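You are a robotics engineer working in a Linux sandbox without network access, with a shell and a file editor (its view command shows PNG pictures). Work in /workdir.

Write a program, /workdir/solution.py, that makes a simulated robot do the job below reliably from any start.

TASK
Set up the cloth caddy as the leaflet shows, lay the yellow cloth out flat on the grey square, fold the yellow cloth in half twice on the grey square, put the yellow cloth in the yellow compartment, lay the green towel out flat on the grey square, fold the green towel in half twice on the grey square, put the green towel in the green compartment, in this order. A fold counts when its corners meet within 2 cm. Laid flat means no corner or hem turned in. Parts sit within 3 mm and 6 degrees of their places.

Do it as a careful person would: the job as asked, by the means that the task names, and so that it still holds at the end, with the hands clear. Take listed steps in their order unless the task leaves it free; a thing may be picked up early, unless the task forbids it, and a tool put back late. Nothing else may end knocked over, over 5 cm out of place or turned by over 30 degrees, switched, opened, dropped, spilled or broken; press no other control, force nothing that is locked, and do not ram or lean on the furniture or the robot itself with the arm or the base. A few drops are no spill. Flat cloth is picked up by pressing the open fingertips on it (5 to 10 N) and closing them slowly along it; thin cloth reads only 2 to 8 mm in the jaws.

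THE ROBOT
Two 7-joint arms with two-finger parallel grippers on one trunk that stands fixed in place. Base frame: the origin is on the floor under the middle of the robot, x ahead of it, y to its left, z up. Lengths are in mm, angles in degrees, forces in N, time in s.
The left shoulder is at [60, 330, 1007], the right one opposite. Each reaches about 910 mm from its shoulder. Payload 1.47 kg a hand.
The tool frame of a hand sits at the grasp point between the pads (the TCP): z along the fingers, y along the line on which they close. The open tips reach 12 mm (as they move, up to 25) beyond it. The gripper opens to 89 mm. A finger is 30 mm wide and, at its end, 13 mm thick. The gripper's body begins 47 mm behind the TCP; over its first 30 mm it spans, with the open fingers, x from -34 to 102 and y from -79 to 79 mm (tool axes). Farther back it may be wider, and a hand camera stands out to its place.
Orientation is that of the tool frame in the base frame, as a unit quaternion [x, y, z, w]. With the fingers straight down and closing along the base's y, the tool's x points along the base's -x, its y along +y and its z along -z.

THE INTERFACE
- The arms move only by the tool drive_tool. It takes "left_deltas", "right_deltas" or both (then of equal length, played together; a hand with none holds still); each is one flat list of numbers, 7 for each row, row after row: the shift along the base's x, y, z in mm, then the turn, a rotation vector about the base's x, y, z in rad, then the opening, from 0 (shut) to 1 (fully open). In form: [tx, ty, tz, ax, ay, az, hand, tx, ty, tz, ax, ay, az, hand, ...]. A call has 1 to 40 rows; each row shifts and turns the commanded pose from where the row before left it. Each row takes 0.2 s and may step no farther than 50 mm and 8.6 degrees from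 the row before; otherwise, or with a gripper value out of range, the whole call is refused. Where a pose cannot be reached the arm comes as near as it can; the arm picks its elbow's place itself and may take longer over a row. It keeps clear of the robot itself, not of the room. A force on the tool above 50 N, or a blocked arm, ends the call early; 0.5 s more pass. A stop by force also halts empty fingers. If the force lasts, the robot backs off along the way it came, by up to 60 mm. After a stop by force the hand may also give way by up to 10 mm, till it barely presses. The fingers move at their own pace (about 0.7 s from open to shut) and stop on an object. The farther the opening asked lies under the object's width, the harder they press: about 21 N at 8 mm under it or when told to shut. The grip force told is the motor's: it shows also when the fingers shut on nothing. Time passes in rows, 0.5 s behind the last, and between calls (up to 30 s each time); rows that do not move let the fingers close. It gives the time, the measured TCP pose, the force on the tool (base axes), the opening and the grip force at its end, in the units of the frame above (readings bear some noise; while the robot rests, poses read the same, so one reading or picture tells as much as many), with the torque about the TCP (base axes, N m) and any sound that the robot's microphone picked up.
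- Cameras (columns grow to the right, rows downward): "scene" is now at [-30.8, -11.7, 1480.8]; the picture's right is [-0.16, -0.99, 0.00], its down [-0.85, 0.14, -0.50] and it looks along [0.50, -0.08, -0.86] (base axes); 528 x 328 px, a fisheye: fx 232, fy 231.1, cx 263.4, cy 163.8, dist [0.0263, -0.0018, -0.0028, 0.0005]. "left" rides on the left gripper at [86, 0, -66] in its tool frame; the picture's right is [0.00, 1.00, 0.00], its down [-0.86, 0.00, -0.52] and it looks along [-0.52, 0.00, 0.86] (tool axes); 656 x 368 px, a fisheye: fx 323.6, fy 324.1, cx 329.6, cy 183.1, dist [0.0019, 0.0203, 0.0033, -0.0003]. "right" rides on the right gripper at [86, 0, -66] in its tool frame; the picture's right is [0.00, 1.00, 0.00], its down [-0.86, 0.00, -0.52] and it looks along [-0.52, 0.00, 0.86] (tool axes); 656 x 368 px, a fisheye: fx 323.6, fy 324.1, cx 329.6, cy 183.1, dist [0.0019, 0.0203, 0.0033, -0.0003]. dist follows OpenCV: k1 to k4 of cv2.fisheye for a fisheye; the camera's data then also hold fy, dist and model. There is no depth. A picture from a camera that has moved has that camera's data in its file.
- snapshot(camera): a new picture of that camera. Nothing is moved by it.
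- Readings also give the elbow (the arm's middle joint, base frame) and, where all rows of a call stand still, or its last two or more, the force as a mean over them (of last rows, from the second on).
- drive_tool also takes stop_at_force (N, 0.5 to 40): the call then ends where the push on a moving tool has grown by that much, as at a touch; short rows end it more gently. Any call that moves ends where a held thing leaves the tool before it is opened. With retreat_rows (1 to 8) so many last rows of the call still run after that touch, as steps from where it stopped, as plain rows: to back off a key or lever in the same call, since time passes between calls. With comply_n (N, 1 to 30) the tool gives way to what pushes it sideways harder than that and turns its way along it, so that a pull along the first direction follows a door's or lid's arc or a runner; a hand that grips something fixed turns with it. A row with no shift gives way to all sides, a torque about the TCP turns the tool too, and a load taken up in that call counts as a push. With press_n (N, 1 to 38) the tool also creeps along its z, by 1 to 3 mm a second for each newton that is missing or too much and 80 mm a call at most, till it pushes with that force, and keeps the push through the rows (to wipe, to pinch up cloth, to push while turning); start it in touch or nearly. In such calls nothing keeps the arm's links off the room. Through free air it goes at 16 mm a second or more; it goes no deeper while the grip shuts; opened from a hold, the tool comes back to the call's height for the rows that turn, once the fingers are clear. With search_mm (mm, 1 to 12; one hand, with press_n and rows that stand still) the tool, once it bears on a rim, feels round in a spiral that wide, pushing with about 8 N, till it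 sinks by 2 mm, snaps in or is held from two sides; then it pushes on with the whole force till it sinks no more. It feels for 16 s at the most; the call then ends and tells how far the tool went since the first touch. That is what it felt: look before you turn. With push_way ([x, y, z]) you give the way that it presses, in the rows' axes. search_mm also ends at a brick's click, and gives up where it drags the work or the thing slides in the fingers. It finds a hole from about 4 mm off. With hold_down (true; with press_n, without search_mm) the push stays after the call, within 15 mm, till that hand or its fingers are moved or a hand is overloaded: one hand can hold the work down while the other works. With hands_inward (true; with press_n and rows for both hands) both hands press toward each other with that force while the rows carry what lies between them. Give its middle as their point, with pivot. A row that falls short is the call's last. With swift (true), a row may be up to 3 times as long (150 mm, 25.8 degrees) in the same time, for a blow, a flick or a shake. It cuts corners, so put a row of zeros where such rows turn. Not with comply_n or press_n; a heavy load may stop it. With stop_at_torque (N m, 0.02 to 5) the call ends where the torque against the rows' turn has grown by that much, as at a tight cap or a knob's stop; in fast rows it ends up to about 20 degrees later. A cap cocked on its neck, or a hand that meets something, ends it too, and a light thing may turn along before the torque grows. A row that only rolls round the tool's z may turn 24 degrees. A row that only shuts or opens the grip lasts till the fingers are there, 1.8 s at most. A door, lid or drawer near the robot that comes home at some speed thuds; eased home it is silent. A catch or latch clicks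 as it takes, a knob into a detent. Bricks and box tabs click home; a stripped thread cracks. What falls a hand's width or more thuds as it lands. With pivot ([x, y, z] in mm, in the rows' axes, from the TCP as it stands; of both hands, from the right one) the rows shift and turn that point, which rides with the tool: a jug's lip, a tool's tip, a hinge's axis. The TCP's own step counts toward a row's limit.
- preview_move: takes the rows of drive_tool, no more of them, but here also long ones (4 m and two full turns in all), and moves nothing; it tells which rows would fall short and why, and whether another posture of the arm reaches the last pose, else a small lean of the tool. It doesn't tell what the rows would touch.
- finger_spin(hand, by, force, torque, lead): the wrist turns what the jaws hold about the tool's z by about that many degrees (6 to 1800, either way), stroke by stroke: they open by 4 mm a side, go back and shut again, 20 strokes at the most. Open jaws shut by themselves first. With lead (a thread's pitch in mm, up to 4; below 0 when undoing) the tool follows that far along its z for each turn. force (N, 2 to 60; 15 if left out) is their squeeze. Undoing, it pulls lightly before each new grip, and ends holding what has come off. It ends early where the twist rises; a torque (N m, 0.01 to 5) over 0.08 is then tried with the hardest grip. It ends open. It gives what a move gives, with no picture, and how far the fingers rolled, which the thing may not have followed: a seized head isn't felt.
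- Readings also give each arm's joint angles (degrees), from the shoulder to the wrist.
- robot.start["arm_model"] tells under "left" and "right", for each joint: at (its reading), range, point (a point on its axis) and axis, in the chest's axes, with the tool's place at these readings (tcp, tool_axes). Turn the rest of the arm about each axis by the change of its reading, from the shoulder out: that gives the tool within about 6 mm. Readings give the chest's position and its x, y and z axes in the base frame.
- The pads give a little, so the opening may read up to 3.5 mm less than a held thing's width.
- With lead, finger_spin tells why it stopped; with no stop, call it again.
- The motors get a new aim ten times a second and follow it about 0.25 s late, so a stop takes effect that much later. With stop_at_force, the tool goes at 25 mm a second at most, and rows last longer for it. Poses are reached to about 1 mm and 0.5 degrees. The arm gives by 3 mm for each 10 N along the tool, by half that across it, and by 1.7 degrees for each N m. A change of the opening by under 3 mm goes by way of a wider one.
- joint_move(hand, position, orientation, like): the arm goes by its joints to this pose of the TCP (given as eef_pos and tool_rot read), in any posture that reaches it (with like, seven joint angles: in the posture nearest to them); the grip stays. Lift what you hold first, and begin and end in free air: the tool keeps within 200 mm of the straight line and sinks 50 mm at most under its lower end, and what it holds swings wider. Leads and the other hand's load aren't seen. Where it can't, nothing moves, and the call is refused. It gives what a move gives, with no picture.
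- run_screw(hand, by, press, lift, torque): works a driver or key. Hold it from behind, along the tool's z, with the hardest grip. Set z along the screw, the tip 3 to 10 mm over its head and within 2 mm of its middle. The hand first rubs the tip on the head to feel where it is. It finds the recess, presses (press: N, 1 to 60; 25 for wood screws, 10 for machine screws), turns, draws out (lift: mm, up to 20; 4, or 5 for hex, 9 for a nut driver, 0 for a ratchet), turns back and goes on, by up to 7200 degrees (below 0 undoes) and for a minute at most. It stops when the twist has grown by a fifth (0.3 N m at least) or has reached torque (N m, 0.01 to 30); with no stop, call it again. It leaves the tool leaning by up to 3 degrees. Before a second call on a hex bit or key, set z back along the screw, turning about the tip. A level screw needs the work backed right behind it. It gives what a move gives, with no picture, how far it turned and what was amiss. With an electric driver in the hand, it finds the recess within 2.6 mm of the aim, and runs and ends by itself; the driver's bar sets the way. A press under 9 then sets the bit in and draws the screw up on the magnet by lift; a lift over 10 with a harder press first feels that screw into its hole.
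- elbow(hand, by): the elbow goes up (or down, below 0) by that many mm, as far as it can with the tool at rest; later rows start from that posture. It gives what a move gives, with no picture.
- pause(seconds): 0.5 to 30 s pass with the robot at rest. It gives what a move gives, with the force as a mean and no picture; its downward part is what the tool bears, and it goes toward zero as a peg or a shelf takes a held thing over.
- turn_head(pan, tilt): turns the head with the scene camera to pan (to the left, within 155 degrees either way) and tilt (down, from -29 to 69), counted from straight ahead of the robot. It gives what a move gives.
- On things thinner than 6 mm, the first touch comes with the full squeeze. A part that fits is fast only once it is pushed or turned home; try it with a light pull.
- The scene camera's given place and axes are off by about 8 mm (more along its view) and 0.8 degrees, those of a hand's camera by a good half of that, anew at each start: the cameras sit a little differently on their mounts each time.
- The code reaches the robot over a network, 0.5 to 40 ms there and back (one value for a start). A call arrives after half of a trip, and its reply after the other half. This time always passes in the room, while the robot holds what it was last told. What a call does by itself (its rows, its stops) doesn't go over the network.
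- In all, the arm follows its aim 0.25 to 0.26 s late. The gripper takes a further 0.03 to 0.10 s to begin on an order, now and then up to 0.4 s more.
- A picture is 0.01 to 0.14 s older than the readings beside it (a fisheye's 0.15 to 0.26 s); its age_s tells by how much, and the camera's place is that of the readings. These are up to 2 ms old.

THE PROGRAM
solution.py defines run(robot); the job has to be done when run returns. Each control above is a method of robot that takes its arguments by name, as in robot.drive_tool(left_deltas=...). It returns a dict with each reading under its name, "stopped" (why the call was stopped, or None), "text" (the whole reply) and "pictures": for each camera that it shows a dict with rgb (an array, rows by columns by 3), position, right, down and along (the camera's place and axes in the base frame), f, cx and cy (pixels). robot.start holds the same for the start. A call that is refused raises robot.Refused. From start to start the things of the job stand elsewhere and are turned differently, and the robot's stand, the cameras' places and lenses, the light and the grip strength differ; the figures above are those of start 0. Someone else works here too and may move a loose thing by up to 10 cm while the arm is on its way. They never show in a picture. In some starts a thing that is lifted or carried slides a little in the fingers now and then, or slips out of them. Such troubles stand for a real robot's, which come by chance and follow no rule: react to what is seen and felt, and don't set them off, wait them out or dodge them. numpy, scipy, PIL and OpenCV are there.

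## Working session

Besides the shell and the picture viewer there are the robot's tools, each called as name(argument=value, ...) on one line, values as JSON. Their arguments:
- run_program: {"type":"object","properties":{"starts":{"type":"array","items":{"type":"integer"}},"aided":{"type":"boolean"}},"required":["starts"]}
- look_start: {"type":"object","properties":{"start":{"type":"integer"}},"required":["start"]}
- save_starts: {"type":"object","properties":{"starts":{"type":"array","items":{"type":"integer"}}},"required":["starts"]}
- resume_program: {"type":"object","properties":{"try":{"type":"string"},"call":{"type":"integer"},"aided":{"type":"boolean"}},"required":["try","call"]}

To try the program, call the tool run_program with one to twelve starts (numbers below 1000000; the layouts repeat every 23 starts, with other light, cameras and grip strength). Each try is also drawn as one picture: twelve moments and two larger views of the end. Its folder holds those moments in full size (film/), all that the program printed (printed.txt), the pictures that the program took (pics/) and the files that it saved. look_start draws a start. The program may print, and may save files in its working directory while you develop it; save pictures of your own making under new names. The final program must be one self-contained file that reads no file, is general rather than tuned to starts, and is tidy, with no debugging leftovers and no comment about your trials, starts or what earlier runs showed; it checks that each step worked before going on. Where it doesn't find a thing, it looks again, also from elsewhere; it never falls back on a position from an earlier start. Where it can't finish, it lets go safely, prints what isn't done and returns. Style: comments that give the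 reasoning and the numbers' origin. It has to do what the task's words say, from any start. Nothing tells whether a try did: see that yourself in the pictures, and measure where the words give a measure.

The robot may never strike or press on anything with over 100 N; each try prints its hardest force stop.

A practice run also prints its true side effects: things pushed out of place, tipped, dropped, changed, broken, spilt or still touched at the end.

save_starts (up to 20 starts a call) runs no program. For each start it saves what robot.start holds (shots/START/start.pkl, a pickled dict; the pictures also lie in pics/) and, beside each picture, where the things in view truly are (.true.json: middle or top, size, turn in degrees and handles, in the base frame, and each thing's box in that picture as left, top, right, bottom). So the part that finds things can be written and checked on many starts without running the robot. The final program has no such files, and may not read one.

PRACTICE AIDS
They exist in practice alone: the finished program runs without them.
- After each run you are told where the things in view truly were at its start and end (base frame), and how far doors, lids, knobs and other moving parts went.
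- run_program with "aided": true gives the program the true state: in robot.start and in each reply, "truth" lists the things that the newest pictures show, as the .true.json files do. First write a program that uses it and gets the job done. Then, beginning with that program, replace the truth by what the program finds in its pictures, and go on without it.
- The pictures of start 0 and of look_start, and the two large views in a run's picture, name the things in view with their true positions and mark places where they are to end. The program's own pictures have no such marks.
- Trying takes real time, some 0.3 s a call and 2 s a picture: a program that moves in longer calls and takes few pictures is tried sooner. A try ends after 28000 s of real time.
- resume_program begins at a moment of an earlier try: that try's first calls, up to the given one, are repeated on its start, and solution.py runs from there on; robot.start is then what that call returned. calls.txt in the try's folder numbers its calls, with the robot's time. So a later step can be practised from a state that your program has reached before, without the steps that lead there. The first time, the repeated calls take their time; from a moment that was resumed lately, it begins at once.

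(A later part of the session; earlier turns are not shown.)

```bash
cd /workdir/src; cat p1_motion.py
```

```text
"""Sets up the cloth caddy, then flattens, folds twice and stows the yellow cloth and the green towel.

Lengths are in mm, angles in degrees, forces in N. Places are in the base frame, except that heights
are counted from the table top. "Near" and "far" are along x, as the robot sees them.
"""
from dataclasses import dataclass
from itertools import permutations

import cv2
import numpy as np
from scipy import ndimage as ndi
from scipy.optimize import least_squares
from scipy.spatial.transform import Rotation as Rot
import pickle  #D
LOG = open('log.txt', 'a')  #D
def log(*a): print(*[np.round(x, 1).tolist() if isinstance(x, np.ndarray) else round(float(x), 2) if isinstance(x, (float, np.floating)) else x for x in a], file=LOG, flush=True)  #D

L, R = 'left', 'right'
BOTH = (L, R)
SIDE = {L: 1, R: -1}
OTHER = {L: R, R: L}

# From the robot's description.
SHOULDER = {L: (60, 330), R: (60, -330)}
FULL_OPENING = 89
TIP = 24.4                  # the shut fingertips reach this far beyond the TCP, pressed lightly
CAMERA = (86, 0, -66)       # the hand camera's place in the tool frame
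CAMERA_LEAN = 29            # with the tool leaning so, the camera looks about straight down
# From its joint axes: the wrist lies this far behind the TCP, and at table height it can be
# this far from the shoulder with a little to spare.
WRIST, WRIST_REACH = 290, 706
DESK_HEIGHT = 740           # a standard desk; only the first guess, the survey feels the real height


class Failed(Exception):
    """A step could not be done, even after trying again."""


# ---------------------------------------------------------------- geometry

def vec(*numbers):
    return np.array(numbers, float)


UP = vec(0, 0, 1)


def norm(v):
    return np.linalg.norm(v, axis=-1)


def unit(v):
    return v / (norm(v) + 1e-12)


def at(p, z):
    """The point above p at height z."""
    return vec(p[0], p[1], z)


def heading(angle):
    return vec(np.cos(np.radians(angle)), np.sin(np.radians(angle)))


def bearing(v):
    return float(np.degrees(np.arctan2(v[1], v[0])))


def wrap(angle, period=360):
    return (angle + period / 2) % period - period / 2


def cross(a, b):
    return a[..., 0] * b[..., 1] - a[..., 1] * b[..., 0]


def azimuth(hand, p):
    return bearing(p[:2] - SHOULDER[hand])


def radius(hand, p):
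    return float(norm(p[:2] - SHOULDER[hand]))


def attitude(yaw, lean=0.0, way=0.0):
    """A hand's attitude as three numbers that can be added and interpolated.

    The fingers point down and close across the bearing yaw, toward which the camera looks; then
    they are swung out by lean toward the bearing way. The yaw is never wrapped, since the wrist's
    stop must not be crossed: it lies where the camera looks straight away from the shoulder.
    """
    return np.r_[yaw, lean * heading(way)]


def easy_yaw(hand, p, yaw, period=360):
    """The equal of yaw that keeps the wrist nearest the middle of its range at p."""
    middle = 180 + azimuth(hand, p)
    return middle + wrap(yaw - middle, period)


def rotation(a):
    return (Rot.from_rotvec(np.radians([a[2], -a[1], 0])) * Rot.from_euler('z', a[0], degrees=True)
            * Rot.from_quat([0, 1, 0, 0]))


def attitude_of(rot, near_yaw):
    fingers = rot.apply(UP)
    a = attitude(0, np.degrees(np.arccos(np.clip(-fingers[2], -1, 1))), bearing(fingers))
    a[0] = near_yaw + wrap(-bearing((rotation(a).inv() * rot).apply([1, 0, 0])) - near_yaw)
    return a


def tips_at(p, a):
    """The pose (TCP, attitude) that puts the end of the fingers at p."""
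    return p - TIP * rotation(a).apply(UP), a


def camera_over(p, height, yaw=180, more_lean=0):
    """The pose (TCP, attitude) from which the hand camera looks down on p."""
    a = attitude(yaw, CAMERA_LEAN + more_lean, yaw + 180)
    return at(p, height) - rotation(a).apply(CAMERA), a


def swung(pose, pivot, axis, angle):
    """The pose (TCP, attitude) turned by angle about an axis through pivot."""
    turn = Rot.from_rotvec(np.radians(angle) * axis)
    return pivot + turn.apply(pose[0] - pivot), attitude_of(turn * rotation(pose[1]), pose[1][0])


def lean_to_reach(hand, p, way):
    """The least lean toward way that brings the wrist within reach for fingers at p."""
    for lean in range(0, 33, 2):
        if radius(hand, p[:2] - WRIST * np.sin(np.radians(lean)) * heading(way)) < WRIST_REACH:
            return lean
    return 90


# A waiting hand hangs in front of its shoulder, clear of the table and of the other arm.
PARK = {L: (vec(430, 400, 260), attitude(190)), R: (vec(430, -400, 260), attitude(170))}


# ---------------------------------------------------------------- motion

class Arms:
    """Turns waypoints into rows for drive_tool and keeps each hand's aim: p, a and jaw (in mm)."""

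    def __init__(self, robot):
        self.robot, self.last = robot, robot.start
        self.level = DESK_HEIGHT
        self.mount = {camera: np.zeros(6) for camera in (L, R, 'scene')}
        self.p, self.a, self.jaw = {}, {}, {}
        self.calls = self.shots = 0  #D
        for hand in BOTH:
            # The last joint tells how far the wrist is wound up.
            wound = SIDE[hand] * self.last[hand + '_joint angles'][6]
            self.a[hand] = attitude(180 + azimuth(hand, self.place(hand)) + wound)
            self.jaw[hand] = FULL_OPENING
            self.sync(hand)

    def place(self, hand):
        return np.array(self.last[hand + '_eef_pos']) - self.level * UP

    def turned(self, hand):
        return Rot.from_quat(self.last[hand + '_tool_rot'])

    def opening(self, hand):
        return self.last[hand + '_opening']

    def holds(self, hand):
        """Empty jaws read 0; the thinnest thing here, one layer of cloth, reads 2."""
        return self.jaw[hand] == 0 and self.opening(hand) > 0.8

    def sync(self, hand):
        self.p[hand] = self.place(hand)
        self.a[hand] = attitude_of(self.turned(hand), self.a[hand][0])

    def view(self, camera):
        reply = self.robot.snapshot(camera=camera)
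        self.calls += 1; self.shots += 1; self.truth = {t['name']: t for t in reply.get('truth', [])}  #D
        pickle.dump(dict(pic=reply['pictures'][camera], level=self.level, mount=self.mount[camera], truth=self.truth, last={k: v for k, v in self.last.items() if k not in ('pictures', 'truth')}), open(f'snap_{self.shots:03d}_{camera}.pkl', 'wb'))  #D
        return View(reply['pictures'][camera], self.level, self.mount[camera])

    def rows(self, rows, **options):
        """Plays {hand: rows}. True if they ran to their end and the hands arrived."""
        for first in range(0, len(next(iter(rows.values()))), 40):
            deltas = {hand + '_deltas': np.ravel(rows[hand][first:first + 40]).astype(float).tolist() for hand in rows}
            self.last = self.robot.drive_tool(**deltas, **options)
            self.calls += 1  #D
            if 'sound' in self.last['text'].lower() or 'heard' in self.last['text'].lower(): log('   SOUND', [l for l in self.last['text'].split('\n') if 'sound' in l.lower() or 'heard' in l.lower()])  #D
            if self.last['stopped']:
                if 'as much as was asked' not in self.last['stopped']: log('   STOP', self.calls, self.last['stopped'])  #D
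                break
        arrived = not self.last['stopped']
        for hand in rows:
            off = np.degrees((self.turned(hand) * rotation(self.a[hand]).inv()).magnitude())
            short = norm(self.place(hand) - self.p[hand]) > 12 or off > 3
            if not getattr(self, 'quiet', 0) and short and not self.last['stopped'] and 'press_n' not in options: log('   SHORT', self.calls, hand, self.p[hand], self.a[hand], self.place(hand), off, self.last[hand + '_joint angles'])  #D
            if short or self.last['stopped'] or 'press_n' in options:
                self.sync(hand)
            arrived &= not short
        return arrived

    def path(self, waypoints, step=48, turn=8.3, wait=0, **options):
        """Goes through waypoints {hand: (p, a, jaw)}; what is None or left out stays as it is.

        step and turn are the most for one row, just under drive_tool's limits; wait adds still rows.
        """
        hands = [hand for hand in BOTH if any(hand in w for w in waypoints)]
        rows = {hand: [] for hand in hands}
        for w in waypoints:
            goal = {}
            for hand in hands:
                given = (*w.get(hand, ()), None, None, None)
                now = (self.p[hand], self.a[hand], self.jaw[hand])
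                goal[hand] = [old if new is None else new for old, new in zip(now, given)]
            n = max(1, *(int(np.ceil(norm(goal[hand][0] - self.p[hand]) / step - 1e-6)) for hand in hands))
            while True:
                turns = {}
                for hand in hands:
                    stages = [rotation(a) for a in np.linspace(self.a[hand], goal[hand][1], n + 1)]
                    turns[hand] = [(b * a.inv()).as_rotvec() for a, b in zip(stages, stages[1:])]
                most = np.degrees(norm(np.array(list(turns.values()))).max())
                if most <= turn:
                    break
                n = max(n + 1, int(n * most / turn))
            for hand in hands:
                p, a, jaw = goal[hand]
                rows[hand] += [[*(p - self.p[hand]) / n, *t, jaw / FULL_OPENING] for t in turns[hand]]
                self.p[hand], self.a[hand], self.jaw[hand] = p, a, jaw
        for hand in hands:
            rows[hand] += [[0] * 6 + [self.jaw[hand] / FULL_OPENING]] * wait
        return self.rows(rows, **options)

    def move(self, hand, p=None, a=None, jaw=None, **options):
        return self.path([{hand: (p, a, jaw)}], **options)

    def rise(self, hands, by, **options):
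        return self.path([{hand: (self.p[hand] + by * UP,) for hand in hands}], **options)

    def lift_off(self, hands, by, force):
        """Rises from a push. The outstretched arm gives by up to 0.9 mm a newton, so its aim is read anew."""
        self.quiet = 1  #D
        self.rise(hands, by + 0.9 * force, wait=1)
        self.quiet = 0  #D
        for hand in hands:
            self.sync(hand)

    def grip(self, hands, jaw):
        self.path([{hand: (None, None, jaw) for hand in hands}])

    def settle(self, hand, p, a, jaw=None):
        """Goes to a pose and takes out what the arm missed it by, down to its steps of about 1 mm."""
        arrived = self.move(hand, p, a, jaw, wait=2)
        for _ in range(3):
            if not arrived or norm(self.place(hand) - p) < 1:
                break
            self.sync(hand)
            arrived = self.move(hand, p, a, wait=1)
        return arrived

    def press(self, hand, force, rows=4, **options):
        still = [0] * 6 + [self.jaw[hand] / FULL_OPENING]
        self.rows({hand: [still] * rows}, press_n=force, push_way=[0, 0, -1], **options)

    def feel(self, hand, p, a, force):
        """Presses the shut fingertips on what should be at p and returns the height found."""
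        self.move(hand, *tips_at(p + 50 * UP, a), 0, wait=1)
        if self.move(hand, *tips_at(p + 12 * UP, a), stop_at_force=5):
            self.move(hand, *tips_at(p - 7 * UP, a), step=2.5, stop_at_force=3)
        if self.last['stopped']:
            self.press(hand, force)
        height = (self.place(hand) + TIP * self.turned(hand).apply(UP))[2]
        log('   feel', p, height, self.last[hand + '_ft_force'])  #D
        self.lift_off([hand], 30, force)
        return height

    def look(self, hand, p, height, yaw=180, more_lean=0):
        """A hand's picture of p from above; the still rows outlast the picture's lag of 0.26 s."""
        jaw = 0 if self.holds(hand) else FULL_OPENING
        self.path([{hand: (*camera_over(p, height, yaw, more_lean), jaw), OTHER[hand]: PARK[OTHER[hand]]}], wait=3)
        return self.view(hand)

    def untwist(self, hand):
        """Long turns can leave the elbow swung aside, where the arm soon runs out of reach."""
        joints = self.last[hand + '_joint angles']
        if abs(joints[2]) > 50 or abs(joints[4]) > 75:
            plain = [azimuth(hand, self.p[hand]), 10, 0, 100, 0, 60, 0]
            try:
                self.last = self.robot.joint_move(hand=hand, position=(self.p[hand] + self.level * UP).tolist(),
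                                                  orientation=rotation(self.a[hand]).as_quat().tolist(), like=plain)
            except self.robot.Refused:
                log('   untwist refused', hand, joints)  #D
                return
            self.calls += 1; log('   untwist', hand, joints, self.last[hand + '_joint angles'])  #D
            self.sync(hand)
```

```bash
cd /workdir/src; sed -n 280,345p p4_cloth.py; cat ../dev/mk.sh; cat ../dev/lg.sh; cat m_stow.py
```

```text
        """The corner as the hand's camera now shows it, since it may have moved; None if it is gone."""
        view, grid = self.arms.view(hand), Grid(corner.tip, within + 40)
        mask = self.shown(view, grid, 2)
        if mask.sum() < 500:
            return None
        same = [c for c in corners_of(outline_of(mask, grid), 22) if norm(c.tip - corner.tip) < within and c.inward @ corner.inward > 0.6]
        if same and corner.angle:
            return min(same, key=lambda c: norm(c.tip - corner.tip) + 4 * c.doubt)
        return corner if mask[norm(grid.points - corner.tip - 32 * corner.inward) < 5].any() else None

    def take_corner(self, hand, corner, within=45, **wishes):
        """Looks at the corner once more and pinches it, with a wider opening after a miss."""
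        for jaw in self.jaw + vec(0, 5, 10):
            self.arms.move(hand, *self.hover(*self.corner_pose(hand, corner, jaw, **wishes), jaw), wait=1)
            corner = self.seen_again(hand, corner, within)
            if corner is None:
                break
            pose = self.corner_pose(hand, corner, jaw, **wishes)
            # The other hand may have dragged this corner after it.
            if self.arms.holds(OTHER[hand]) and clearance({**self.arms.p, hand: pose[0]}) < HAND_WIDTH - 8:
                log('  crowded', clearance({**self.arms.p, hand: pose[0]}))  #D
                break
            if self.pinch({hand: pose}, jaw):
                self.gripped[hand] = bearing(corner.inward) - self.arms.a[hand][0]
                return True
        return False

    def held(self, hand):
        """The corner that a hand holds, moved and turned along with it."""
        inward = heading(self.arms.a[hand][0] + self.gripped.get(hand, 90))
        return Corner(self.arms.p[hand][:2] - 32 * inward, inward, 0, 0)

    def let_go(self, hands):
        self.arms.grip(hands, 40)
        self.arms.path([{hand: (at(self.arms.p[hand], max(self.arms.p[hand][2], 150)),) for hand in hands}])

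    def unpinch(self, shifts, jaw):
        """The pinch run backwards, which smooths the ridge out again, while each hand moves by its shift."""
        arms = self.arms
        rows = {hand: [[0] * 7] * 5 + [[*shift / 4, 0, 0, 0, 0, width / FULL_OPENING]
                                       for width in np.linspace(max(arms.opening(hand) + 6, 14), jaw, 4)]
                for hand, shift in shifts.items()}
        arms.jaw.update(dict.fromkeys(shifts, jaw))
        arms.rows(rows, press_n=4, push_way=[0, 0, -1])
        arms.lift_off(shifts, 110, 4)

    def trail(self, hand):
        """Lifts the cloth clear and lays it down in a trail across the square, which brings out corners.

        True if the hand still holds it. The corner's middle line is turned along the trail, so that it fans out.
        """
        arms = self.arms
        yaw = arms.a[hand][0] - 90 - bearing(self.held(hand).inward)
        yaw = 180 - SIDE[hand] * 35 + np.clip(wrap(yaw - 180 + SIDE[hand] * 35), -125, 125)

        def pose(y, z, lean, way):
            # The trail runs away from the caddy; the fingers lean away from their shoulder, for reach.
            return {hand: (at(self.square + (-45, y), z), attitude(yaw, lean, -SIDE[hand] * way))}

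        first = at(0.7 * arms.p[hand][:2] + 0.3 * (self.square - (45, 0)), 300)
        arms.path([{hand: (first, attitude((arms.a[hand][0] + yaw) / 2, 20, azimuth(hand, first)))},
                   pose(-60, 390, 30, 70), pose(-135, 385, 40, 70)])
        self.place = self.square + (-45, 30)
        if not arms.holds(hand):
            return False
        arms.path([pose(-80, 320, 40, 70), pose(10, 215, 30, 80), pose(115, 80, 30, 80), pose(180, 45, 25, 90)], step=45)
#!/bin/bash
cat "$@" > /workdir/solution.py
python3 -m pyflakes /workdir/solution.py 2>/dev/null || python3 -c "import ast;ast.parse(open('/workdir/solution.py').read())"
#!/bin/bash
# lg.sh run starts... : cloth part of the logs, compact
r=$1; shift
for k in "$@"; do echo "== $k: $(awk '/VARIANT/{p=1} p{print}' /workdir/runs/${r}_start$k/log.txt | grep -v -e untwist -e ^caddy -e '  pinch' -e stretched -e '  low' -e bears -e '  hang' -e '^\[' -e feel -e '  over' | sed -E 's/look ([0-9]+[_a-z0-9]*) t [0-9.]+ cover ([0-9.]+).*/\1:\2/; s/STEP (yellow|green) ([0-9]) (True|False|None) ([0-9]+).*/<\2\3@\4>/; s/scoop ([0-9]+) open [0-9.]+/sc/; s/unmoved/u/; s/FLAT.*/FLAT/; s/(SHORT [0-9]+ [a-z]+).*/\1/; s/; the commanded.*//' | tr '\n' ' ' | sed 's/  */ /g')"; done


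import random
def grab(c, shape, kind, jaw, push):
    arms = c.arms
    step = SCOOP[c.colour][4][0]
    if kind == 'tip':
        centre, _, _, turn = oblong(shape.outline)
        way = SLANT - 135 + wrap(turn + 45 - (SLANT - 135), 90)
        edge, half = shape.outline[np.argmax(shape.outline @ heading(way))], 95
        step *= 0.9
    else:
        (edge, way), half = shape.side(SLANT - 180), CLOTH / 4
        if kind == 'near':
            edge = shape.edge(edge + 33 * heading(way + 90) - 30 * heading(way), heading(way))
    if not c.scoop(shape, edge, way, step, jaw, push):
        return None
    length, a = 2 * half - 12 - jaw / 2, attitude(easy_yaw(R, edge, way + 90, 180), 12, way + 180)
    peel = ((20, 55), (0.6 * length, length + 30), (0.6 * length, length + 70))
    lifted = arms.path([{R: tips_at(at(edge - (jaw - 4 + by) * heading(way), z), a)} for by, z in peel], step=20, wait=2)
    log('  lifted', arms.opening(R), 'yaw', a[0], 'way', way)
    return (length, half, way, a) if lifted and arms.holds(R) else None


def lay_on_table(c, centre, length, half, way, a, jaw):
    arms = c.arms
    def pose(by, z):
        return {R: tips_at(at(centre - by * heading(way), z), a)}
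    arms.path([pose(half + 45, length + 40)], step=25, wait=2)
    c.shot('hangscene', 'scene')
    arms.path([pose(half + 20, length + 12), pose(half - 0.5 * length, 0.62 * length), pose(half - 0.85 * length, 0.3 * length)], step=20)
    arms.path([pose(half - length, 3 * c.thick + 8)], step=5)
    arms.path([{R: (None, None, width)} for width in (26, 38, max(46, jaw - 6))], wait=2)
    arms.rise([R], 90, step=15)


def lay_in(c, length, half, way0, a, jaw, kind):
    arms, centre = c.arms, c.caddy.compartment(c.colour)
    way, wall = (c.caddy.turn + 45, INNER * 1.414) if kind == 'tip' else (c.caddy.turn + 90, INNER)
    yaw = a[0] + wrap(way - way0 - 180)
    def pose(by, z, lean=12):
        return {R: tips_at(at(centre + by * heading(way) + (kind == 'near') * 33 * heading(way - 90), z), attitude(yaw, lean, way))}
    first, lean = (145, 28) if kind == 'tip' else (150, 12)
    over = [pose(first, length + 30, lean), pose(wall - 0.35 * length, WALL + 0.6 * length, (lean + 12) / 2)]
    down = [pose(wall - 0.8 * length, WALL + 0.1 * length), pose(half - length, FLOOR + 3 * c.thick + 8)]
    if not (arms.path([pose(first, length + 70, lean)], step=30, wait=2) and arms.holds(R)):
        return False
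    c.shot('hangscene', 'scene')
    if not (arms.path(over, step=20) and arms.path(down, step=5, stop_at_force=6)):
        return False
    log('  laid', arms.opening(R)); c.shot('laid')
    arms.path([{R: (None, None, width)} for width in (26, 38, 46)], wait=2)
    arms.rise([R], 90, step=15)
    return True


def stow_experiment(robot, arms, k, colour):
    rng = random.Random(k)
    square = survey(arms)
    caddy = set_divider(arms, find_caddy(arms), square); log('DIVIDER done', arms.last['time'])
    if colour == 'green':
        y = Cloth(arms, 'yellow', square, caddy); sh = y.look(); p = sh.centre
        if y.pinch({L: (p, attitude(180))}, 60, 60):
            arms.path([{L: (at(p, 230),)}, {L: (at(square + (-130, 480), 200),)}, {L: (at(square + (-130, 560), 80),)}])
        y.let_go([L])
    c = Cloth(arms, colour, square, caddy); c.cap = CAP = 900; log('VARIANT')
    allv = {'green': [('edge', 47, 28), ('edge', 66, 24), ('near', 50, 20), ('tip', 50, 15), ('tip', 66, 20)], 'yellow': [('tip', 47, 15), ('tip', 60, 15)]}[colour]
    combos = []; shape = None
    while arms.last['time'] < CAP:
        shape = c.lay_flat(shape)
        if not c.fold_once(shape):
            c.put_down(); shape = None; continue
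        c.tag = 'fold1'; shape = c.look(2)
        if not c.neat(shape, 2): continue
        if not c.fold_again(shape, *SCOOP[colour][2]):
            log('STEP', colour, 2, False, arms.last['time']); c.put_down(); c.tag = ''; shape = None; continue
        log('STEP', colour, 2, True, arms.last['time'])
        c.tag = 'fold2'; shape = c.look(4); c.peek(shape, 'corner')
        n = 0
        while c.neat(shape, 4) and arms.last['time'] < CAP + 40:
            if not combos:
                combos = list(allv); rng.shuffle(combos)
            kind, jaw, push = combos.pop(); n += 1
            real = n > 2 or n == 2 and rng.random() < 0.3 or arms.last['time'] > CAP - 120
            log('TRIAL', kind, jaw, push, 'real' if real else 'table', shape.tag)
            if real: c.caddy = find_caddy(arms, c.caddy)
            got = grab(c, shape, kind, jaw, push)
            if got is None:
                c.put_down()
            elif real:
                ok = lay_in(c, *got, jaw, kind) and c.stowed()
                log('RESULT', ok, arms.shots)
                if arms.last['time'] > CAP - 120: return
                c.fetch_back(); c.tag = ''; shape = None
                break
            else:
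                c.place = square + (-50, 55)
                lay_on_table(c, c.place, *got, jaw)
            c.tag = 'after'; shape = c.look(4); log('RESULT', shape.tag); c.peek(shape, 'corner')
        else:
            c.shunned = -4 * heading(SLANT + 45)


def run(robot):
    arms, k = Arms(robot), layout_of(robot)
    try:
        stow_experiment(robot, arms, k, 'yellow' if k in (1, 4, 7, 21) else 'green')
    except Failed as trouble:
        log('FAILED', trouble)
    log('END', arms.last['time'])
```

```bash
cd /workdir/src; cat p2_vision.py; ls /workdir; ls /workdir/dev | head -100; cat ../dev/mock.py; cat ../dev/m6.py
```

```text
# ---------------------------------------------------------------- pictures

class View:
    """A picture with its fisheye camera; mount corrects the camera's place (mm) and axes (degrees)."""

    def __init__(self, picture, level, mount):
        self.picture, self.rgb = picture, np.asarray(picture['rgb'])
        axes = Rot.from_matrix(np.array([picture['right'], picture['down'], picture['along']], float).T)
        self.eye = np.array(picture['position']) - level * UP + axes.apply(mount[:3])
        self.axes = (axes * Rot.from_rotvec(np.radians(mount[3:]))).as_matrix()
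        self.focal, self.centre = vec(picture['f'], picture['fy']), vec(picture['cx'], picture['cy'])

    def bend(self, angle):
        return angle * np.polyval([*self.picture['dist'][::-1], 1], angle * angle)

    def project(self, points):
        q = (points - self.eye) @ self.axes
        r = norm(q[..., :2]) + 1e-9
        angle = np.minimum(np.arctan2(r, q[..., 2]), 1.7)   # the lens model holds only in front
        return q[..., :2] * (self.bend(angle) / r)[..., None] * self.focal + self.centre

    def ray(self, pixels):
        d = (pixels - self.centre) / self.focal
        angle = r = norm(d) + 1e-9
        for _ in range(6):
            angle = angle - (self.bend(angle) - r)
        return np.concatenate([d * (np.sin(angle) / r)[..., None], np.cos(angle)[..., None]], -1) @ self.axes.T

    def onto(self, pixels, z):
        """Where the pixels' rays meet the height z, as x and y."""
        d = self.ray(pixels)
        return (self.eye + d * ((z - self.eye[2]) / d[..., 2])[..., None])[..., :2]

    def shows(self, pixels):
        return np.all((pixels > 4) & (pixels < np.array(self.rgb.shape[1::-1]) - 5), -1)

    def sample(self, image, xy, z):
        pixels = self.project(np.dstack([xy, np.full(xy.shape[:2], z)])).astype(np.float32)
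        return cv2.remap(image, pixels[..., 0], pixels[..., 1], cv2.INTER_LINEAR)

    def plan(self, image, grid, z):
        """The image as seen straight from above, true to scale for things at height z."""
        return self.sample(image, grid.points, z)

    def whiteness(self):
        """Brightness, less twice the colour: high for the square, the caddy and the divider."""
        rgb = self.rgb.astype(np.float32)
        return np.maximum(2 * rgb.min(-1) - rgb.max(-1), 0)

    def chroma(self, colour):
        """Mixes in proportion across an edge, so it places edges well; but it varies with the light."""
        r, g, b = np.moveaxis(self.rgb.astype(np.float32), -1, 0)
        return (r + g) / 2 - b if colour == 'yellow' else g - (r + b) / 2

    def colourness(self, colour):
        """About 1 on the colour and 0 off it, in light or shade: ratios, scaled by the cloths' own."""
        r, g, b = np.moveaxis(cv2.GaussianBlur(self.rgb, (0, 0), 0.7).astype(np.float32), -1, 0)
        if colour == 'yellow':
            return np.where((g > 0.62 * r) & (r > 0.95 * g), (np.minimum(r, 1.2 * g) - b) / (r + 12), 0) / 0.8
        return (g - np.maximum(r, 0.9 * b)) / (g + 10) / 0.42

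    def edge(self, image, starts, z, way, reach):
        """The pixels where the image falls most steeply along way, within reach of each start."""
        t = np.arange(-reach, reach + 0.1, 0.25)
        profiles = self.sample(image, starts[:, None] + t[:, None] * way, z)
        fall = -ndi.gaussian_filter1d(profiles, 3, axis=1, order=1, mode='nearest')
        k, each = np.clip(fall.argmax(1), 1, len(t) - 2), np.arange(len(starts))
        before, peak, after = fall[each, k - 1], fall[each, k], fall[each, k + 1]
        shift = t[k] + 0.125 * (before - after) / np.minimum(before - 2 * peak + after, -1e-6)
        pixels = self.project(np.c_[starts + shift[:, None] * way, np.full(len(starts), z)])
        peak *= self.shows(pixels) & (np.abs(shift) < reach - 1)
        return pixels[peak > 0.55 * max(np.percentile(peak, 90), 2 * np.median(np.abs(fall)))]


class Grid:
    """The places of a plan's pixels: up is +x, left is +y."""

    def __init__(self, centre, half, mm=1.0):
        self.centre, self.mm = centre[:2], mm
        self.half = np.round(np.broadcast_to(half, 2) / mm).astype(int)
        rows, columns = np.indices(2 * self.half + 1)
        self.points = self.xy(np.dstack([columns, rows]))

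    def xy(self, pixels):
        return self.centre - (pixels[..., ::-1] - self.half) * self.mm

    def blobs(self, mask, least, most=np.inf):
        """The mask's connected parts with an area (mm2) in that range, each as a mask."""
        labels, _ = ndi.label(mask)
        areas = np.bincount(labels.ravel()) * self.mm ** 2
        return [labels == k for k in range(1, len(areas)) if least < areas[k] < most]

    def middle(self, mask):
        return self.points[mask].mean(0)


def oblong(points):
    """The smallest rectangle round the points: its middle, length, width and bearing."""
    middle, (a, b), angle = cv2.minAreaRect(points.astype(np.float32))
    return vec(*middle), max(a, b), min(a, b), angle + 90 * (b > a)


# ---------------------------------------------------------------- the square, and the cameras' mounts

SQUARE = 175    # half the grey square's side, as measured in the pictures


def spot_square(view, near, reach):
    """The middle of the square: the place that is bright just inside all four sides, dark outside."""
    grid = Grid(near, np.add(reach, SQUARE + 30), 2.5)
    plan = np.log(view.plan(view.whiteness(), grid, 0) + 10)
    # A cloth may lie on an edge, and the caddy's floors are close to one: what is coloured has no say.
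    weight = 0.001 + (view.plan(np.maximum(view.colourness('yellow'), view.colourness('green')), grid, 0) < 0.3)
    slack = view.eye[2] / 40    # an uncalibrated camera's errors grow with its distance
    inner, outer, band = (int(mm / grid.mm) for mm in (SQUARE - slack, SQUARE + slack, 1.6 * SQUARE))
    contrasts = []
    for axis in (0, 1):
        size = np.roll((4, band), axis)
        bands = ndi.uniform_filter(plan * weight, size) / ndi.uniform_filter(weight, size)
        contrasts += [np.roll(bands, way * inner, axis) - np.roll(bands, way * outer, axis) for way in (1, -1)]
    score = np.min(contrasts, 0) + np.mean(contrasts, 0)
    score[np.any(np.abs(grid.points - near) > reach, -1)] = 0
    return grid.points.reshape(-1, 2)[score.argmax()] if score.max() > 0.6 else None


def fit_mounts(pictures, centre, level):
    """Finds the hand cameras' mounting errors, such that all pictures show one and the same square.

    The unknowns: the square's x, y, turn and half side, then six for each camera.
    """
    def view(x, hand, picture):
        return View(picture, level, x[4:10] if hand == L else x[10:])

    def misses(x):
        out = [(view(x, hand, picture).onto(pixels, 0) - x[:2]) @ heading(x[2] + side) - x[3]
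               for hand, picture, side, pixels in seen]
        # A weak pull toward no error, at about three times the errors that the description gives.
        return np.r_[np.concatenate(out), x[4:] / np.tile([12, 12, 12, 1.5, 1.5, 1.5], 2)]

    x = np.r_[centre, 0, SQUARE, np.zeros(12)]
    for reach in (22, 6, 3):
        seen = []
        for hand, picture in pictures:
            v = view(x, hand, picture)
            for side in (0, 90, 180, 270):
                out, along = heading(x[2] + side), heading(x[2] + side + 90)
                starts = x[:2] + out * x[3] + np.linspace(-160, 160, 33)[:, None] * along
                seen.append((hand, picture, side, v.edge(v.whiteness(), starts, 0, out, reach)))
        fit = least_squares(misses, x, loss='cauchy', f_scale=reach / 6, x_scale='jac')
        x = fit.x
    log('mounts', np.round(x, 2).tolist(), np.median(np.abs(fit.fun)), len(fit.fun))  #D
    # Some 200 points are found on a free side; with a side missing, the fit would be of something else.
    fewest = min(sum(len(pixels) for _, _, s, pixels in seen if s == side) for side in (0, 90, 180, 270))
    log('fewest', fewest)  #D
    return x if fewest > 60 and np.median(np.abs(fit.fun)) < 0.8 else None


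def scene_views(arms):
    """Pictures of the whole table with the hands out of the way, the head turned anew for each."""
    arms.path([PARK], wait=2)
    yield arms.view('scene')
    for pan in (0, -25, 25):
        arms.robot.turn_head(pan=pan, tilt=55)
        arms.robot.pause(seconds=0.5)
        yield arms.view('scene')


def survey(arms):
    """Finds the square and the table's height, and calibrates the hand cameras on the square."""
    for scene in scene_views(arms):
        square = spot_square(scene, vec(600, 0), (250, 450))
        if square is not None:
            square = spot_square(arms.look(L, square, 440), square, 65)
        if square is None:
            continue
        arms.path([PARK])
        arms.level += arms.feel(R, at(square - (60, 60), 0), attitude(200), 4)
        log('level', arms.level)  #D
        for hand in BOTH:
            arms.sync(hand)
        # High and low, slanted and turned both ways: so each error shows differently.
        poses = ((-140, 115, 140, 0, 0), (-40, 60, 330, 65, -22), (110, 140, 230, 0, -22), (0, 0, 440, 0, 0), (-60, 90, 330, -80, -10))
        pictures = [(hand, arms.look(hand, square + (x, SIDE[hand] * y), z, 180 + SIDE[hand] * turn, lean).picture)
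                    for hand in (R, L) for x, y, z, turn, lean in poses[hand == L:]]
        x = fit_mounts(pictures, square, arms.level)
        if x is not None:
            arms.mount.update({L: x[4:10], R: x[10:]})
            return x[:2]
    raise Failed('the grey square was not found')
__pycache__
dev
pics
runs
shots
solution.py
src
start0
args.txt
base.py
cal.py
cl.py
cl2.py
cl3.py
cl4.py
cl5.py
e1.py
e10.py
e11.py
e2.py
e3.py
e4.py
e5.py
e6.py
e7.py
e8.py
e9.py
kin.py
lg.sh
lib.py
m.png
m2.py
m3.py
m4.py
m5.py
m6.py
m7.py
m_a.png
mk.sh
mock.py
mont.py
o
p3_v28.py
p4_v26.py
p4_v27.py
p4_v28.py
p4_v29.py
p4_v30.py
p5_mid.py
p5_v27.py
p5_v28.py
p5_v29.py
p5_v30.py
sc.py
scenes0.png
scenes1.png
solution_v30.py
summ.py
t.png
t1.py
t10.py
t11.py
t12.py
t13.py
t14.py
t2.png
t2.py
t20.py
t21.py
t3.py
t4.py
t5.py
t6.py
t7.py
t8.py
t9.py
tc.py
tc2.py
tr.py
ts.py
tsq.py
tun.py
v1.py
v2.py
v3.py
v4.py
v5.py
vis.py
xs.py
import sys,glob,pickle,os,copy,numpy as np
sys.path.insert(0,'/workdir'); os.makedirs('/tmp/mock',exist_ok=True); os.chdir('/tmp/mock')
from solution import *
def snap(run,n): return pickle.load(open(glob.glob(f'/workdir/runs/{run}/snap_{n:03d}_*')[0],'rb'))
class Mock:
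    class Refused(Exception): pass
    def __init__(s,sn,verbose=False): s.sn=sn; s.start=s.state=dict(sn['last']); s.v=verbose
    def snapshot(s,camera): return dict(s.state,pictures={camera:s.sn['pic']})
    def turn_head(s,**k): return s.state
    def pause(s,**k): return s.state
    def joint_move(s,**k): return s.state
    def drive_tool(s,**k):
        st=s.state=dict(s.state,stopped=None)
        for h in BOTH:
            if h+'_deltas' not in k: continue
            rows=np.reshape(k[h+'_deltas'],(-1,7)); m=3 if k.get('swift') else 1
            assert len(rows)<=40 and norm(rows[:,:3]).max()<=50*m and np.degrees(norm(rows[:,3:6]).max())<=8.6*m and 0<=rows[:,6].min() and rows[:,6].max()<=1,rows
            p=np.array(st[h+'_eef_pos'],float); r=Rot.from_quat(st[h+'_tool_rot'])
            for row in rows: p=p+row[:3]; r=Rot.from_rotvec(row[3:6])*r
            if 'stop_at_force' in k or 'press_n' in k: p[2]=max(p[2],s.sn['level']+24)
            st[h+'_eef_pos']=p.tolist(); st[h+'_tool_rot']=r.as_quat().tolist(); st[h+'_opening']=max(rows[-1,6]*89,4); st[h+'_ft_force']=[0,0,k.get('press_n',0)]
            st['time']+=0.2*len(rows)+0.5
            if s.v: print(h,len(rows),(p-[0,0,s.sn['level']]).round(0),'tips',(p-[0,0,s.sn['level']]+TIP*r.apply(UP)).round(0),attitude_of(r,200).round(0),round(rows[-1,6]*89),{a:b for a,b in k.items() if 'deltas' not in a},'wrist',round(radius(h,p-WRIST*r.apply(UP))))
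        return st
def setup(run,n,colour,layers,sq,verbose=True):
    sn=snap(run,n); arms=Arms(Mock(sn,verbose)); arms.level=sn['level']; arms.mount={h:sn['mount'] for h in (L,R,'scene')}
    for h in BOTH: arms.sync(h)
    c=Cloth(arms,colour,vec(*sq),Caddy(vec(620,sq[1]-295),0)); v=View(sn['pic'],sn['level'],sn['mount']); z=c.thick*(layers-.5); g=Grid(v.eye[:2]+(25,0),270)
    return c,Shape(v,g,ndi.binary_fill_holes(c.patches(v,g,z)[0]),z)
import cv2,glob,numpy as np,re,sys
S=int(sys.argv[1]); ims=[]
for a in sys.argv[2:]:
    run,k,r=a.split(':'); lo,hi=map(int,r.split('-'))
    for f in sorted(glob.glob(f'/workdir/runs/{run}_start{k}/top*.png')):
        if lo<=int(re.findall(r'top(\d+)',f)[0])<=hi:
            im=cv2.imread(f); c=im.shape[0]//2; im=cv2.resize(im[c-215:c+215,c-215:c+215],(S,S),interpolation=cv2.INTER_AREA); cv2.putText(im,f'{k}:'+f.split('top')[1][:-4],(4,14),0,0.5,(0,0,255),1); ims.append(im)
n=1970//S
while len(ims)%n: ims.append(ims[0]*0)
cv2.imwrite('/workdir/dev/m.png',np.vstack([np.hstack(ims[i:i+n]) for i in range(0,len(ims),n)]))
```

```bash
cd /workdir; for k in 113 114 117 119 123 112; do echo "== $k"; awk '/VARIANT/{p=1} p{print}' runs/031_start$k/log.txt | grep -e '^look' -e pinch -e STEP -e trail -e TRIAL -e FLAT -e partner -e stretched -e '  low' | sed -E 's/look ([0-9]+[_a-z0-9]*) t ([0-9]+)[.0-9]* cover ([0-9.]+).*/\n\1@\2:\3/; s/  pinch (left right|left|right) ([0-9.]+) z .* open \[.*\] \[(.*)\]/P\1:\2=\3/; s/left/L/; s/right/R/; s/STEP (yellow|green) ([0-9]) (True|False|None) ([0-9]+).*/<\2\3>/; s/FLAT.*/FLAT/; s/partner [0-9]+_p/pt/; s/way -?1 stretched/str/' | tr '\n' ' ' | sed 's/  */ /g'; echo; done; nproc; free -g | head -2
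```

```text
== 113
 021@146:0.35 PL:54.0=6.8 023_d@165:0.61 PL:54.0=5.1 PR:54.0=5.0 low 186.07 str 186.1 5.1 5.0 026_s@208:1.0 FLAT PL R:54=4.7, 4.7 028fold1@234:0.52 <2True> 033fold2@259:0.26 TRIAL tip 50 15 table 033fold2 038after@292:0.27 TRIAL tip 66 20 table 038after 043after@325:0.28 PL:54.0=5.4 trail pt 5.34 269.38 PR:54.0=9.5 low 215.67 str 207.71 4.9 9.3 049_s@385:0.33 PL:54.0=7.8 PR:54.0=8.1 low 183.53 str 170.92 7.6 8.1 053_s@424:0.43 PL:54.0=9.4 055_d@445:0.46 PL:54.0=9.6 PR:54.0=6.9 low 188.74 str 190.61 9.1 6.7 059_s@484:0.52 PL:54.0=9.4 PR:54.0=10.3 low 169.29 str 165.3 8.9 8.4 063_s@522:0.52 PL:54.0=6.0 trail pt 4.96 377.9 PR:54.0=4.5 low 275.84 067_x@563:0.46 PL:54.0=6.7 PR:54.0=5.3 low 210.79 str 203.5 6.7 5.4 070_s@604:0.79 PL:54.0=4.8 PR:54.0=5.1 str 186.61 4.4 4.2 073_s@638:1.01 FLAT PL R:54=4.7, 4.3 075fold1@664:0.51 <2True> 080fold2@689:0.26 TRIAL edge 47 28 table 080fold2 085after@729:0.26 TRIAL edge 66 24 table 085after 090after@764:0.26 TRIAL near 50 20 real 090after 
== 114
 022@146:0.33 PL:54.0=5.1 024_d@166:0.55 PL:54.0=6.1 PR:54.0=5.1 low 185.69 str 185.7 5.3 5.1 027_s@209:1.0 FLAT PL R:54=5.0, 4.5 029fold1@236:0.52 <2True> 034fold2@260:0.26 TRIAL tip 66 20 table 034fold2 039after@294:0.27 PL:54.0=7.5 trail pt 5.28 306.25 PR:54.0=8.0 low 262.96 str 249.9 6.8 8.1 045_s@351:0.37 PL:54.0=7.7 PR:54.0=11.1 low 174.33 str 167.44 7.6 9.5 049_s@388:0.49 PL:54.0=8.8 PR:54.0=6.1 low 188.39 str 189.72 8.2 4.6 053_s@434:0.51 PL:54.0=9.2 PR:54.0=6.1 low 185.09 str 184.71 8.9 4.4 057_s@475:0.52 PL:54.0=5.1 trail pt 5.38 391.73 PR:54.0=4.8 low 276.52 061_x@520:0.38 PL:54.0=9.8 PR:54.0=4.7 low 258.38 str 230.7 9.7 4.7 065_s@559:0.39 PL:54.0=6.4 pt inf 143.34 trail pt 3.22 228.96 PR:54.0=9.6 low 165.43 str 157.91 4.1 9.1 070_x@616:0.68 PL:54.0=4.3 pt 7.55 340.39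 trail pt 5.08 384.01 PR:54.0=5.7 low 275.87 075_x@672:0.48 PL:54.0=11.0 pt inf 35.15 trail pt 2.23 271.8 PR:54.0=4.2 low 245.0 str 239.7 8.2 4.2 081_s@736:0.41 PL:54.0=4.4 pt 6.61 371.39 PR:54.0=5.2 low 273.9 086_x@779:0.41 PL:54.0=6.0 089_d@809:0.33 PL:54.0=10.4 trail pt 5.72 272.4 PR:54.0=5.0 low 252.45 str 233.01 8.6 5.0 094_s@862:0.39 PL:54.0=7.2 PR:54.0=4.4 low 244.2 str 228.31 6.7 4.8 098_s@900:0.37 
== 117
 021@147:0.39 PL:54.0=6.7 023_d@165:0.6 PL:54.0=4.9 PR:54.0=5.3 low 185.13 str 187.01 4.9 4.8 026_s@207:1.0 FLAT PL R:54=5.1, 4.4 028fold1@233:0.51 <2True> 033fold2@257:0.26 TRIAL tip 66 20 table 033fold2 038after@293:0.27 PL:54.0=7.2 trail pt 1.87 259.15 PR:54.0=7.4 low 235.49 str 229.4 6.4 6.5 044_s@355:0.53 PL:54.0=9.3 PR:54.0=6.5 low 191.16 str 190.0 8.6 6.3 048_s@397:0.5 PL:54.0=9.2 PR:54.0=11.0 low 191.82 str 191.51 8.8 10.1 052_s@435:0.5 PL:54.0=8.6 trail pt 3.41 264.43 PR:54.0=9.9 low 201.17 str 199.9 6.9 9.6 057_s@486:0.54 PL:54.0=10.0 PR:54.0=8.1 low 186.17 str 189.0 9.4 7.7 061_s@526:0.56 PL:54.0=7.4 PR:54.0=9.6 low 176.33 str 175.12 7.2 8.1 064_s@561:0.53 PL:54.0=4.8 trail pt 4.06 265.0 PR:54.0=7.1 low 205.03 str 200.9 4.2 6.2 069_s@617:0.45 PL:54.0=9.9 pt inf 173.51 trail pt 3.06 280.84 PR:54.0=9.8 low 217.59 str 215.02 8.1 9.1 075_s@680:0.52 PL:54.0=6.8 PR:54.0=5.1 low 191.82 str 188.5 6.2 4.8 079_s@721:0.49 PL:54.0=4.2 trail pt 5.89 374.47 PR:54.0=5.2 low 275.52 083_x@764:0.7 PL:54.0=10.3 PR:54.0=4.7 low 215.71 str 209.9 10.5 4.4 086_s@802:0.86 PL:54.0=4.3 PR:54.0=4.4 str 186.6 4.3 4.4 089_s@836:1.0 FLAT PL R:54=5.4, 4.9 091fold1@867:0.51 <2True> 096fold2@891:0.26 TRIAL edge 47 28 real 096fold2 
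== 119
 021@148:0.37 PL:54.0=5.8 023_d@173:0.61 PL:54.0=4.5 PR:54.0=4.9 low 186.26 str 186.93 4.8 4.9 026_s@215:1.0 FLAT PL R:54=4.4, 4.8 028fold1@241:0.52 <2True> 033fold2@266:0.27 PL:54.0=8.6 trail pt inf 23.9 038_x@305:0.28 PL:54.0=8.1 trail pt 3.37 252.47 PR:54.0=9.3 low 203.15 str 199.6 6.0 8.7 043_s@353:0.51 PL:54.0=4.7 PR:54.0=7.6 low 187.29 str 187.91 4.7 7.3 047_s@389:0.52 PL:54.0=8.7 PR:54.0=9.3 low 183.96 str 182.03 8.5 8.5 051_s@426:0.51 PL:54.0=6.6 trail pt 2.54 270.13 PR:54.0=7.9 low 202.27 str 200.11 6.2 7.2 056_s@480:0.49 PL:54.0=9.4 PR:54.0=7.3 low 188.21 str 188.61 9.0 6.8 060_s@519:0.51 PL:54.0=8.2 PR:54.0=9.1 low 173.62 str 173.56 8.0 8.3 063_s@556:0.51 PL:54.0=7.5 trail pt 4.96 267.23 PR:54.0=6.0 low 205.41 str 199.01 5.1 4.7 068_s@607:0.35 PL:54.0=10.0 pt 4.33 277.03 PR:54.0=3.0 low 251.83 str 243.3 9.6 3.0 072_s@653:0.58 PL:54.0=4.3 pt 6.78 235.15 PR:54.0=4.7 low 177.65 str 186.21 4.3 4.7 076_s@701:1.0 FLAT PL R:54=5.2, 4.7 078fold1@727:0.51 <2True> 083fold2@752:0.26 TRIAL edge 47 28 table 083fold2 088after@786:0.26 TRIAL tip 66 20 real 088after 
== 123
 021@160:0.35 PL:54.0=6.9 023_d@179:0.53 PL:54.0=4.7 PR:54.0=4.8 low 185.75 str 187.21 4.5 4.8 026_s@217:1.01 FLAT PL R:54=4.5, 4.4 028fold1@243:0.5 <2True> 033fold2@268:0.26 PL:54.0=8.5 trail pt 8.94 278.38 PR:54.0=11.5 low 223.32 str 216.8 7.0 11.0 039_s@324:0.44 PL:54.0=8.8 pt 8.72 272.98 trail pt 6.36 287.05 PR:54.0=7.5 low 215.66 str 205.4 8.1 7.2 045_s@382:0.46 PL:54.0=6.5 PR:54.0=6.5 low 172.41 str 171.81 6.0 5.2 049_s@420:0.52 PL:54.0=6.1 PR:54.0=11.0 low 170.81 str 166.83 5.6 10.4 053_s@458:0.54 PL:54.0=4.2 PR:54.0=7.5 low 172.64 str 171.35 4.1 7.5 057_s@497:0.54 PL:54.0=5.2 trail pt 4.17 283.39 PR:54.0=8.8 low 216.03 str 210.91 4.7 8.2 062_s@551:0.43 PL:54.0=3.9 064_d@573:0.43 PL:54.0=4.3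 pt 5.44 269.94 PR:54.0=4.8 low 214.22 str 212.91 4.3 4.4 068_s@620:0.98 PL:54.0=4.8 PR:54.0=4.5 str 187.0 4.6 4.5 071_s@656:0.99 FLAT PL R:54=4.4, 4.8 073fold1@684:0.51 <2True> 078fold2@709:0.26 TRIAL tip 50 15 table 078fold2 083after@742:0.27 TRIAL near 50 20 real 083after 
== 112
 021@144:0.36 PL:54.0=6.0 023_d@162:0.55 PL:54.0=7.1 PR:54.0=4.3 low 187.67 str 187.4 6.7 4.3 026_s@202:0.86 PL:54.0=4.4 pt 8.08 253.1 trail pt 4.72 360.84 PR:54.0=4.4 str 277.7 4.4 4.4 031_x@262:0.43 PL:54.0=7.7 pt 8.1 257.39 trail pt 2.25 248.4 PR:54.0=4.6 low 231.15 str 233.3 6.7 4.6 036_s@324:0.97 PL:54.0=4.3 PR:54.0=4.9 str 186.21 4.3 4.2 039_s@359:1.0 FLAT PL R:54=4.4, 4.5 041fold1@386:0.52 <2True> 046fold2@412:0.26 TRIAL near 50 20 table 046fold2 051after@445:0.27 PL:54.0=4.5 trail pt 4.34 249.83 PR:54.0=7.0 low 177.52 str 171.01 4.5 6.5 057_s@502:0.4 PL:54.0=8.0 PR:54.0=5.9 low 164.49 str 154.01 7.1 5.2 060_x@541:0.77 PL:54.0=4.9 pt 3.7 223.48 PR:54.0=4.6 str 187.0 4.9 4.6 064_s@585:0.99 FLAT PL R:54=4.7, 4.3 066fold1@614:0.52 <2True> 071fold2@639:0.26 TRIAL tip 50 15 table 071fold2 076after@672:0.26 TRIAL edge 66 24 table 076after 081after@705:0.27 PL:54.0=9.2 trail pt inf 27.24 086_x@743:0.28 PL:54.0=8.9 trail pt inf 95.79 090_x@776:0.27 PL:54.0=12.5 092_d@793:0.3 PL:54.0=7.3 pt inf 28.67 trail pt inf 26.32 097_x@830:0.27 PL:54.0=14.0 trail pt inf 25.61 101_x@865:0.28 PL:54.0=11.5 trail pt 8.08 252.97 PR:54.0=7.1 low 212.05 str 203.6 9.5 6.8 106_s@914:0.4 
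2
               total        used        free      shared  buff/cache   available
Mem:               3           0           3           0           0           3
```

```bash
cd /workdir; for k in $(seq 112 123); do awk -v k=$k '/TRIAL/{t=$2" "$3" "$4" "$5" "$6; b=""; on=1} on&&/bears/{b=b" "$2"/"$4} on&&/STOP/{b=b" STOP"} on&&/  scoop/{s=$4" "$5} on&&/lifted/{l=$2} on&&/RESULT/{r=$2" "$3; if ($2 ~ /True|False/) {print k, t, "|", b, "| sc", s, "| lifted", l, "|", r; on=0} else want=1} want&&/neat/{print k, t, "|", b, "| sc", s, "| lifted", l, "|", r, $0; want=0; on=0}' runs/031_start$k/log.txt; done | grep -e edge -e near; cat dev/m7.py
```

```text
112 near 50 20 table 046fold2 |  13.6/-0.44 | sc 15.6 12.1 | lifted 11.4 | 051after    neat 4 [16.6, -4.0] 0.89 0
112 edge 66 24 table 076after |  13.6/-0.59 12.83/-0.49 STOP | sc 26.8 11.8 | lifted 11.8 | 081after    neat 4 [11.7, 9.3] 0.84 0
113 edge 47 28 table 080fold2 |  13.6/0.56 14.33/0.83 15.41/0.78 16.42/0.78 | sc 14.9 14.4 | lifted 13.9 | 085after    neat 4 [3.0, -7.2] 0.95 0
113 edge 66 24 table 085after |  13.6/0.52 14.27/0.46 | sc 28.4 14.3 | lifted 14.3 | 090after    neat 4 [2.6, -6.8] 0.95 0
113 near 50 20 real 090after |  13.6/-0.41 | sc 15.8 13.2 | lifted 13.2 | True 97
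115 edge 47 28 real 043after |  13.6/-0.58 12.84/-0.44 | sc 16.1 9.3 | lifted 9.3 | True 50
116 edge 66 24 table 034fold2 |  13.6/-0.51 12.93/-0.43 STOP | sc 37.1 13.8 | lifted 13.8 | 039after    neat 4 [-0.7, -6.2] 0.96 0
116 edge 47 28 table 039after |  13.6/-0.6 12.82/-0.49 STOP | sc 30.9 10.4 | lifted 10.4 | 044after    neat 4 [10.0, -2.8] 0.9 0
117 edge 47 28 real 096fold2 |  13.6/-0.55 12.89/-0.49 STOP | sc 28.5 13.5 | lifted 13.5 | True 103
119 edge 47 28 table 083fold2 |  13.6/-0.6 12.82/-0.38 STOP | sc 22.3 12.5 | lifted 12.5 | 088after    neat 4 [0.3, -3.6] 0.93 0
121 near 50 20 real 040after |  13.6/0.47 | sc 16.5 14.1 | lifted 13.5 | True 47
123 near 50 20 real 083after |  13.6/0.14 | sc 16.0 12.6 | lifted 12.6 | True 90
import cv2,glob,numpy as np,re,sys
# before / scoop / after for each TRIAL
run=sys.argv[1]; kinds=sys.argv[2].split(','); S=245; ims=[]
def top(d,tag):
    im=cv2.imread(glob.glob(f'{d}/top{tag[:3]}*.png')[0]); c=im.shape[0]//2; return cv2.resize(im[c-122:c+123,c-122:c+123],(S,S))
for d in sorted(glob.glob(f'/workdir/runs/{run}_start*')):
    t=open(d+'/log.txt').read()
    for m in re.finditer(r'TRIAL (\w+) (\d+) (\d+) (\w+) (\w+)(.*?)RESULT (\w+) ?(\d*)',t,re.S):
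        if m[1] not in kinds: continue
        n=int(m[5][:3]); sc=[f for f in sorted(glob.glob(d+'/peek*scoop.png')) if int(f[-12:-9])>n][0]
        hs=[f for f in sorted(glob.glob(d+'/peek*hangscene.png')) if int(f[-16:-13])>n][0]
        a=top(d,m[5]); b=cv2.resize(cv2.imread(sc)[100:345,207:452],(S,S))
        if m[4]=='real': e=cv2.resize(cv2.imread(f'{d}/peek{int(m[8]):03d}stowed.png')[34:334,180:480],(S,S))
        else: e=top(d,m[7])
        o=re.search(r'scoop \d+ open (\S+) (\S+)',m[6])
        cv2.putText(a,f'{d[-3:]} {m[1]} {m[2]}/{m[3]} {o[1]}>{o[2]}'+(' STOP' if 'STOP' in m[6] else ''),(2,14),0,0.45,(0,0,255),1)
        ims+= [a,b,e]
n=6 if len(ims)<=24 else 9
while len(ims)%n: ims.append(ims[0]*0)
cv2.imwrite('/workdir/dev/m.png',np.vstack([np.hstack(ims[i:i+n]) for i in range(0,len(ims),n)]))
```

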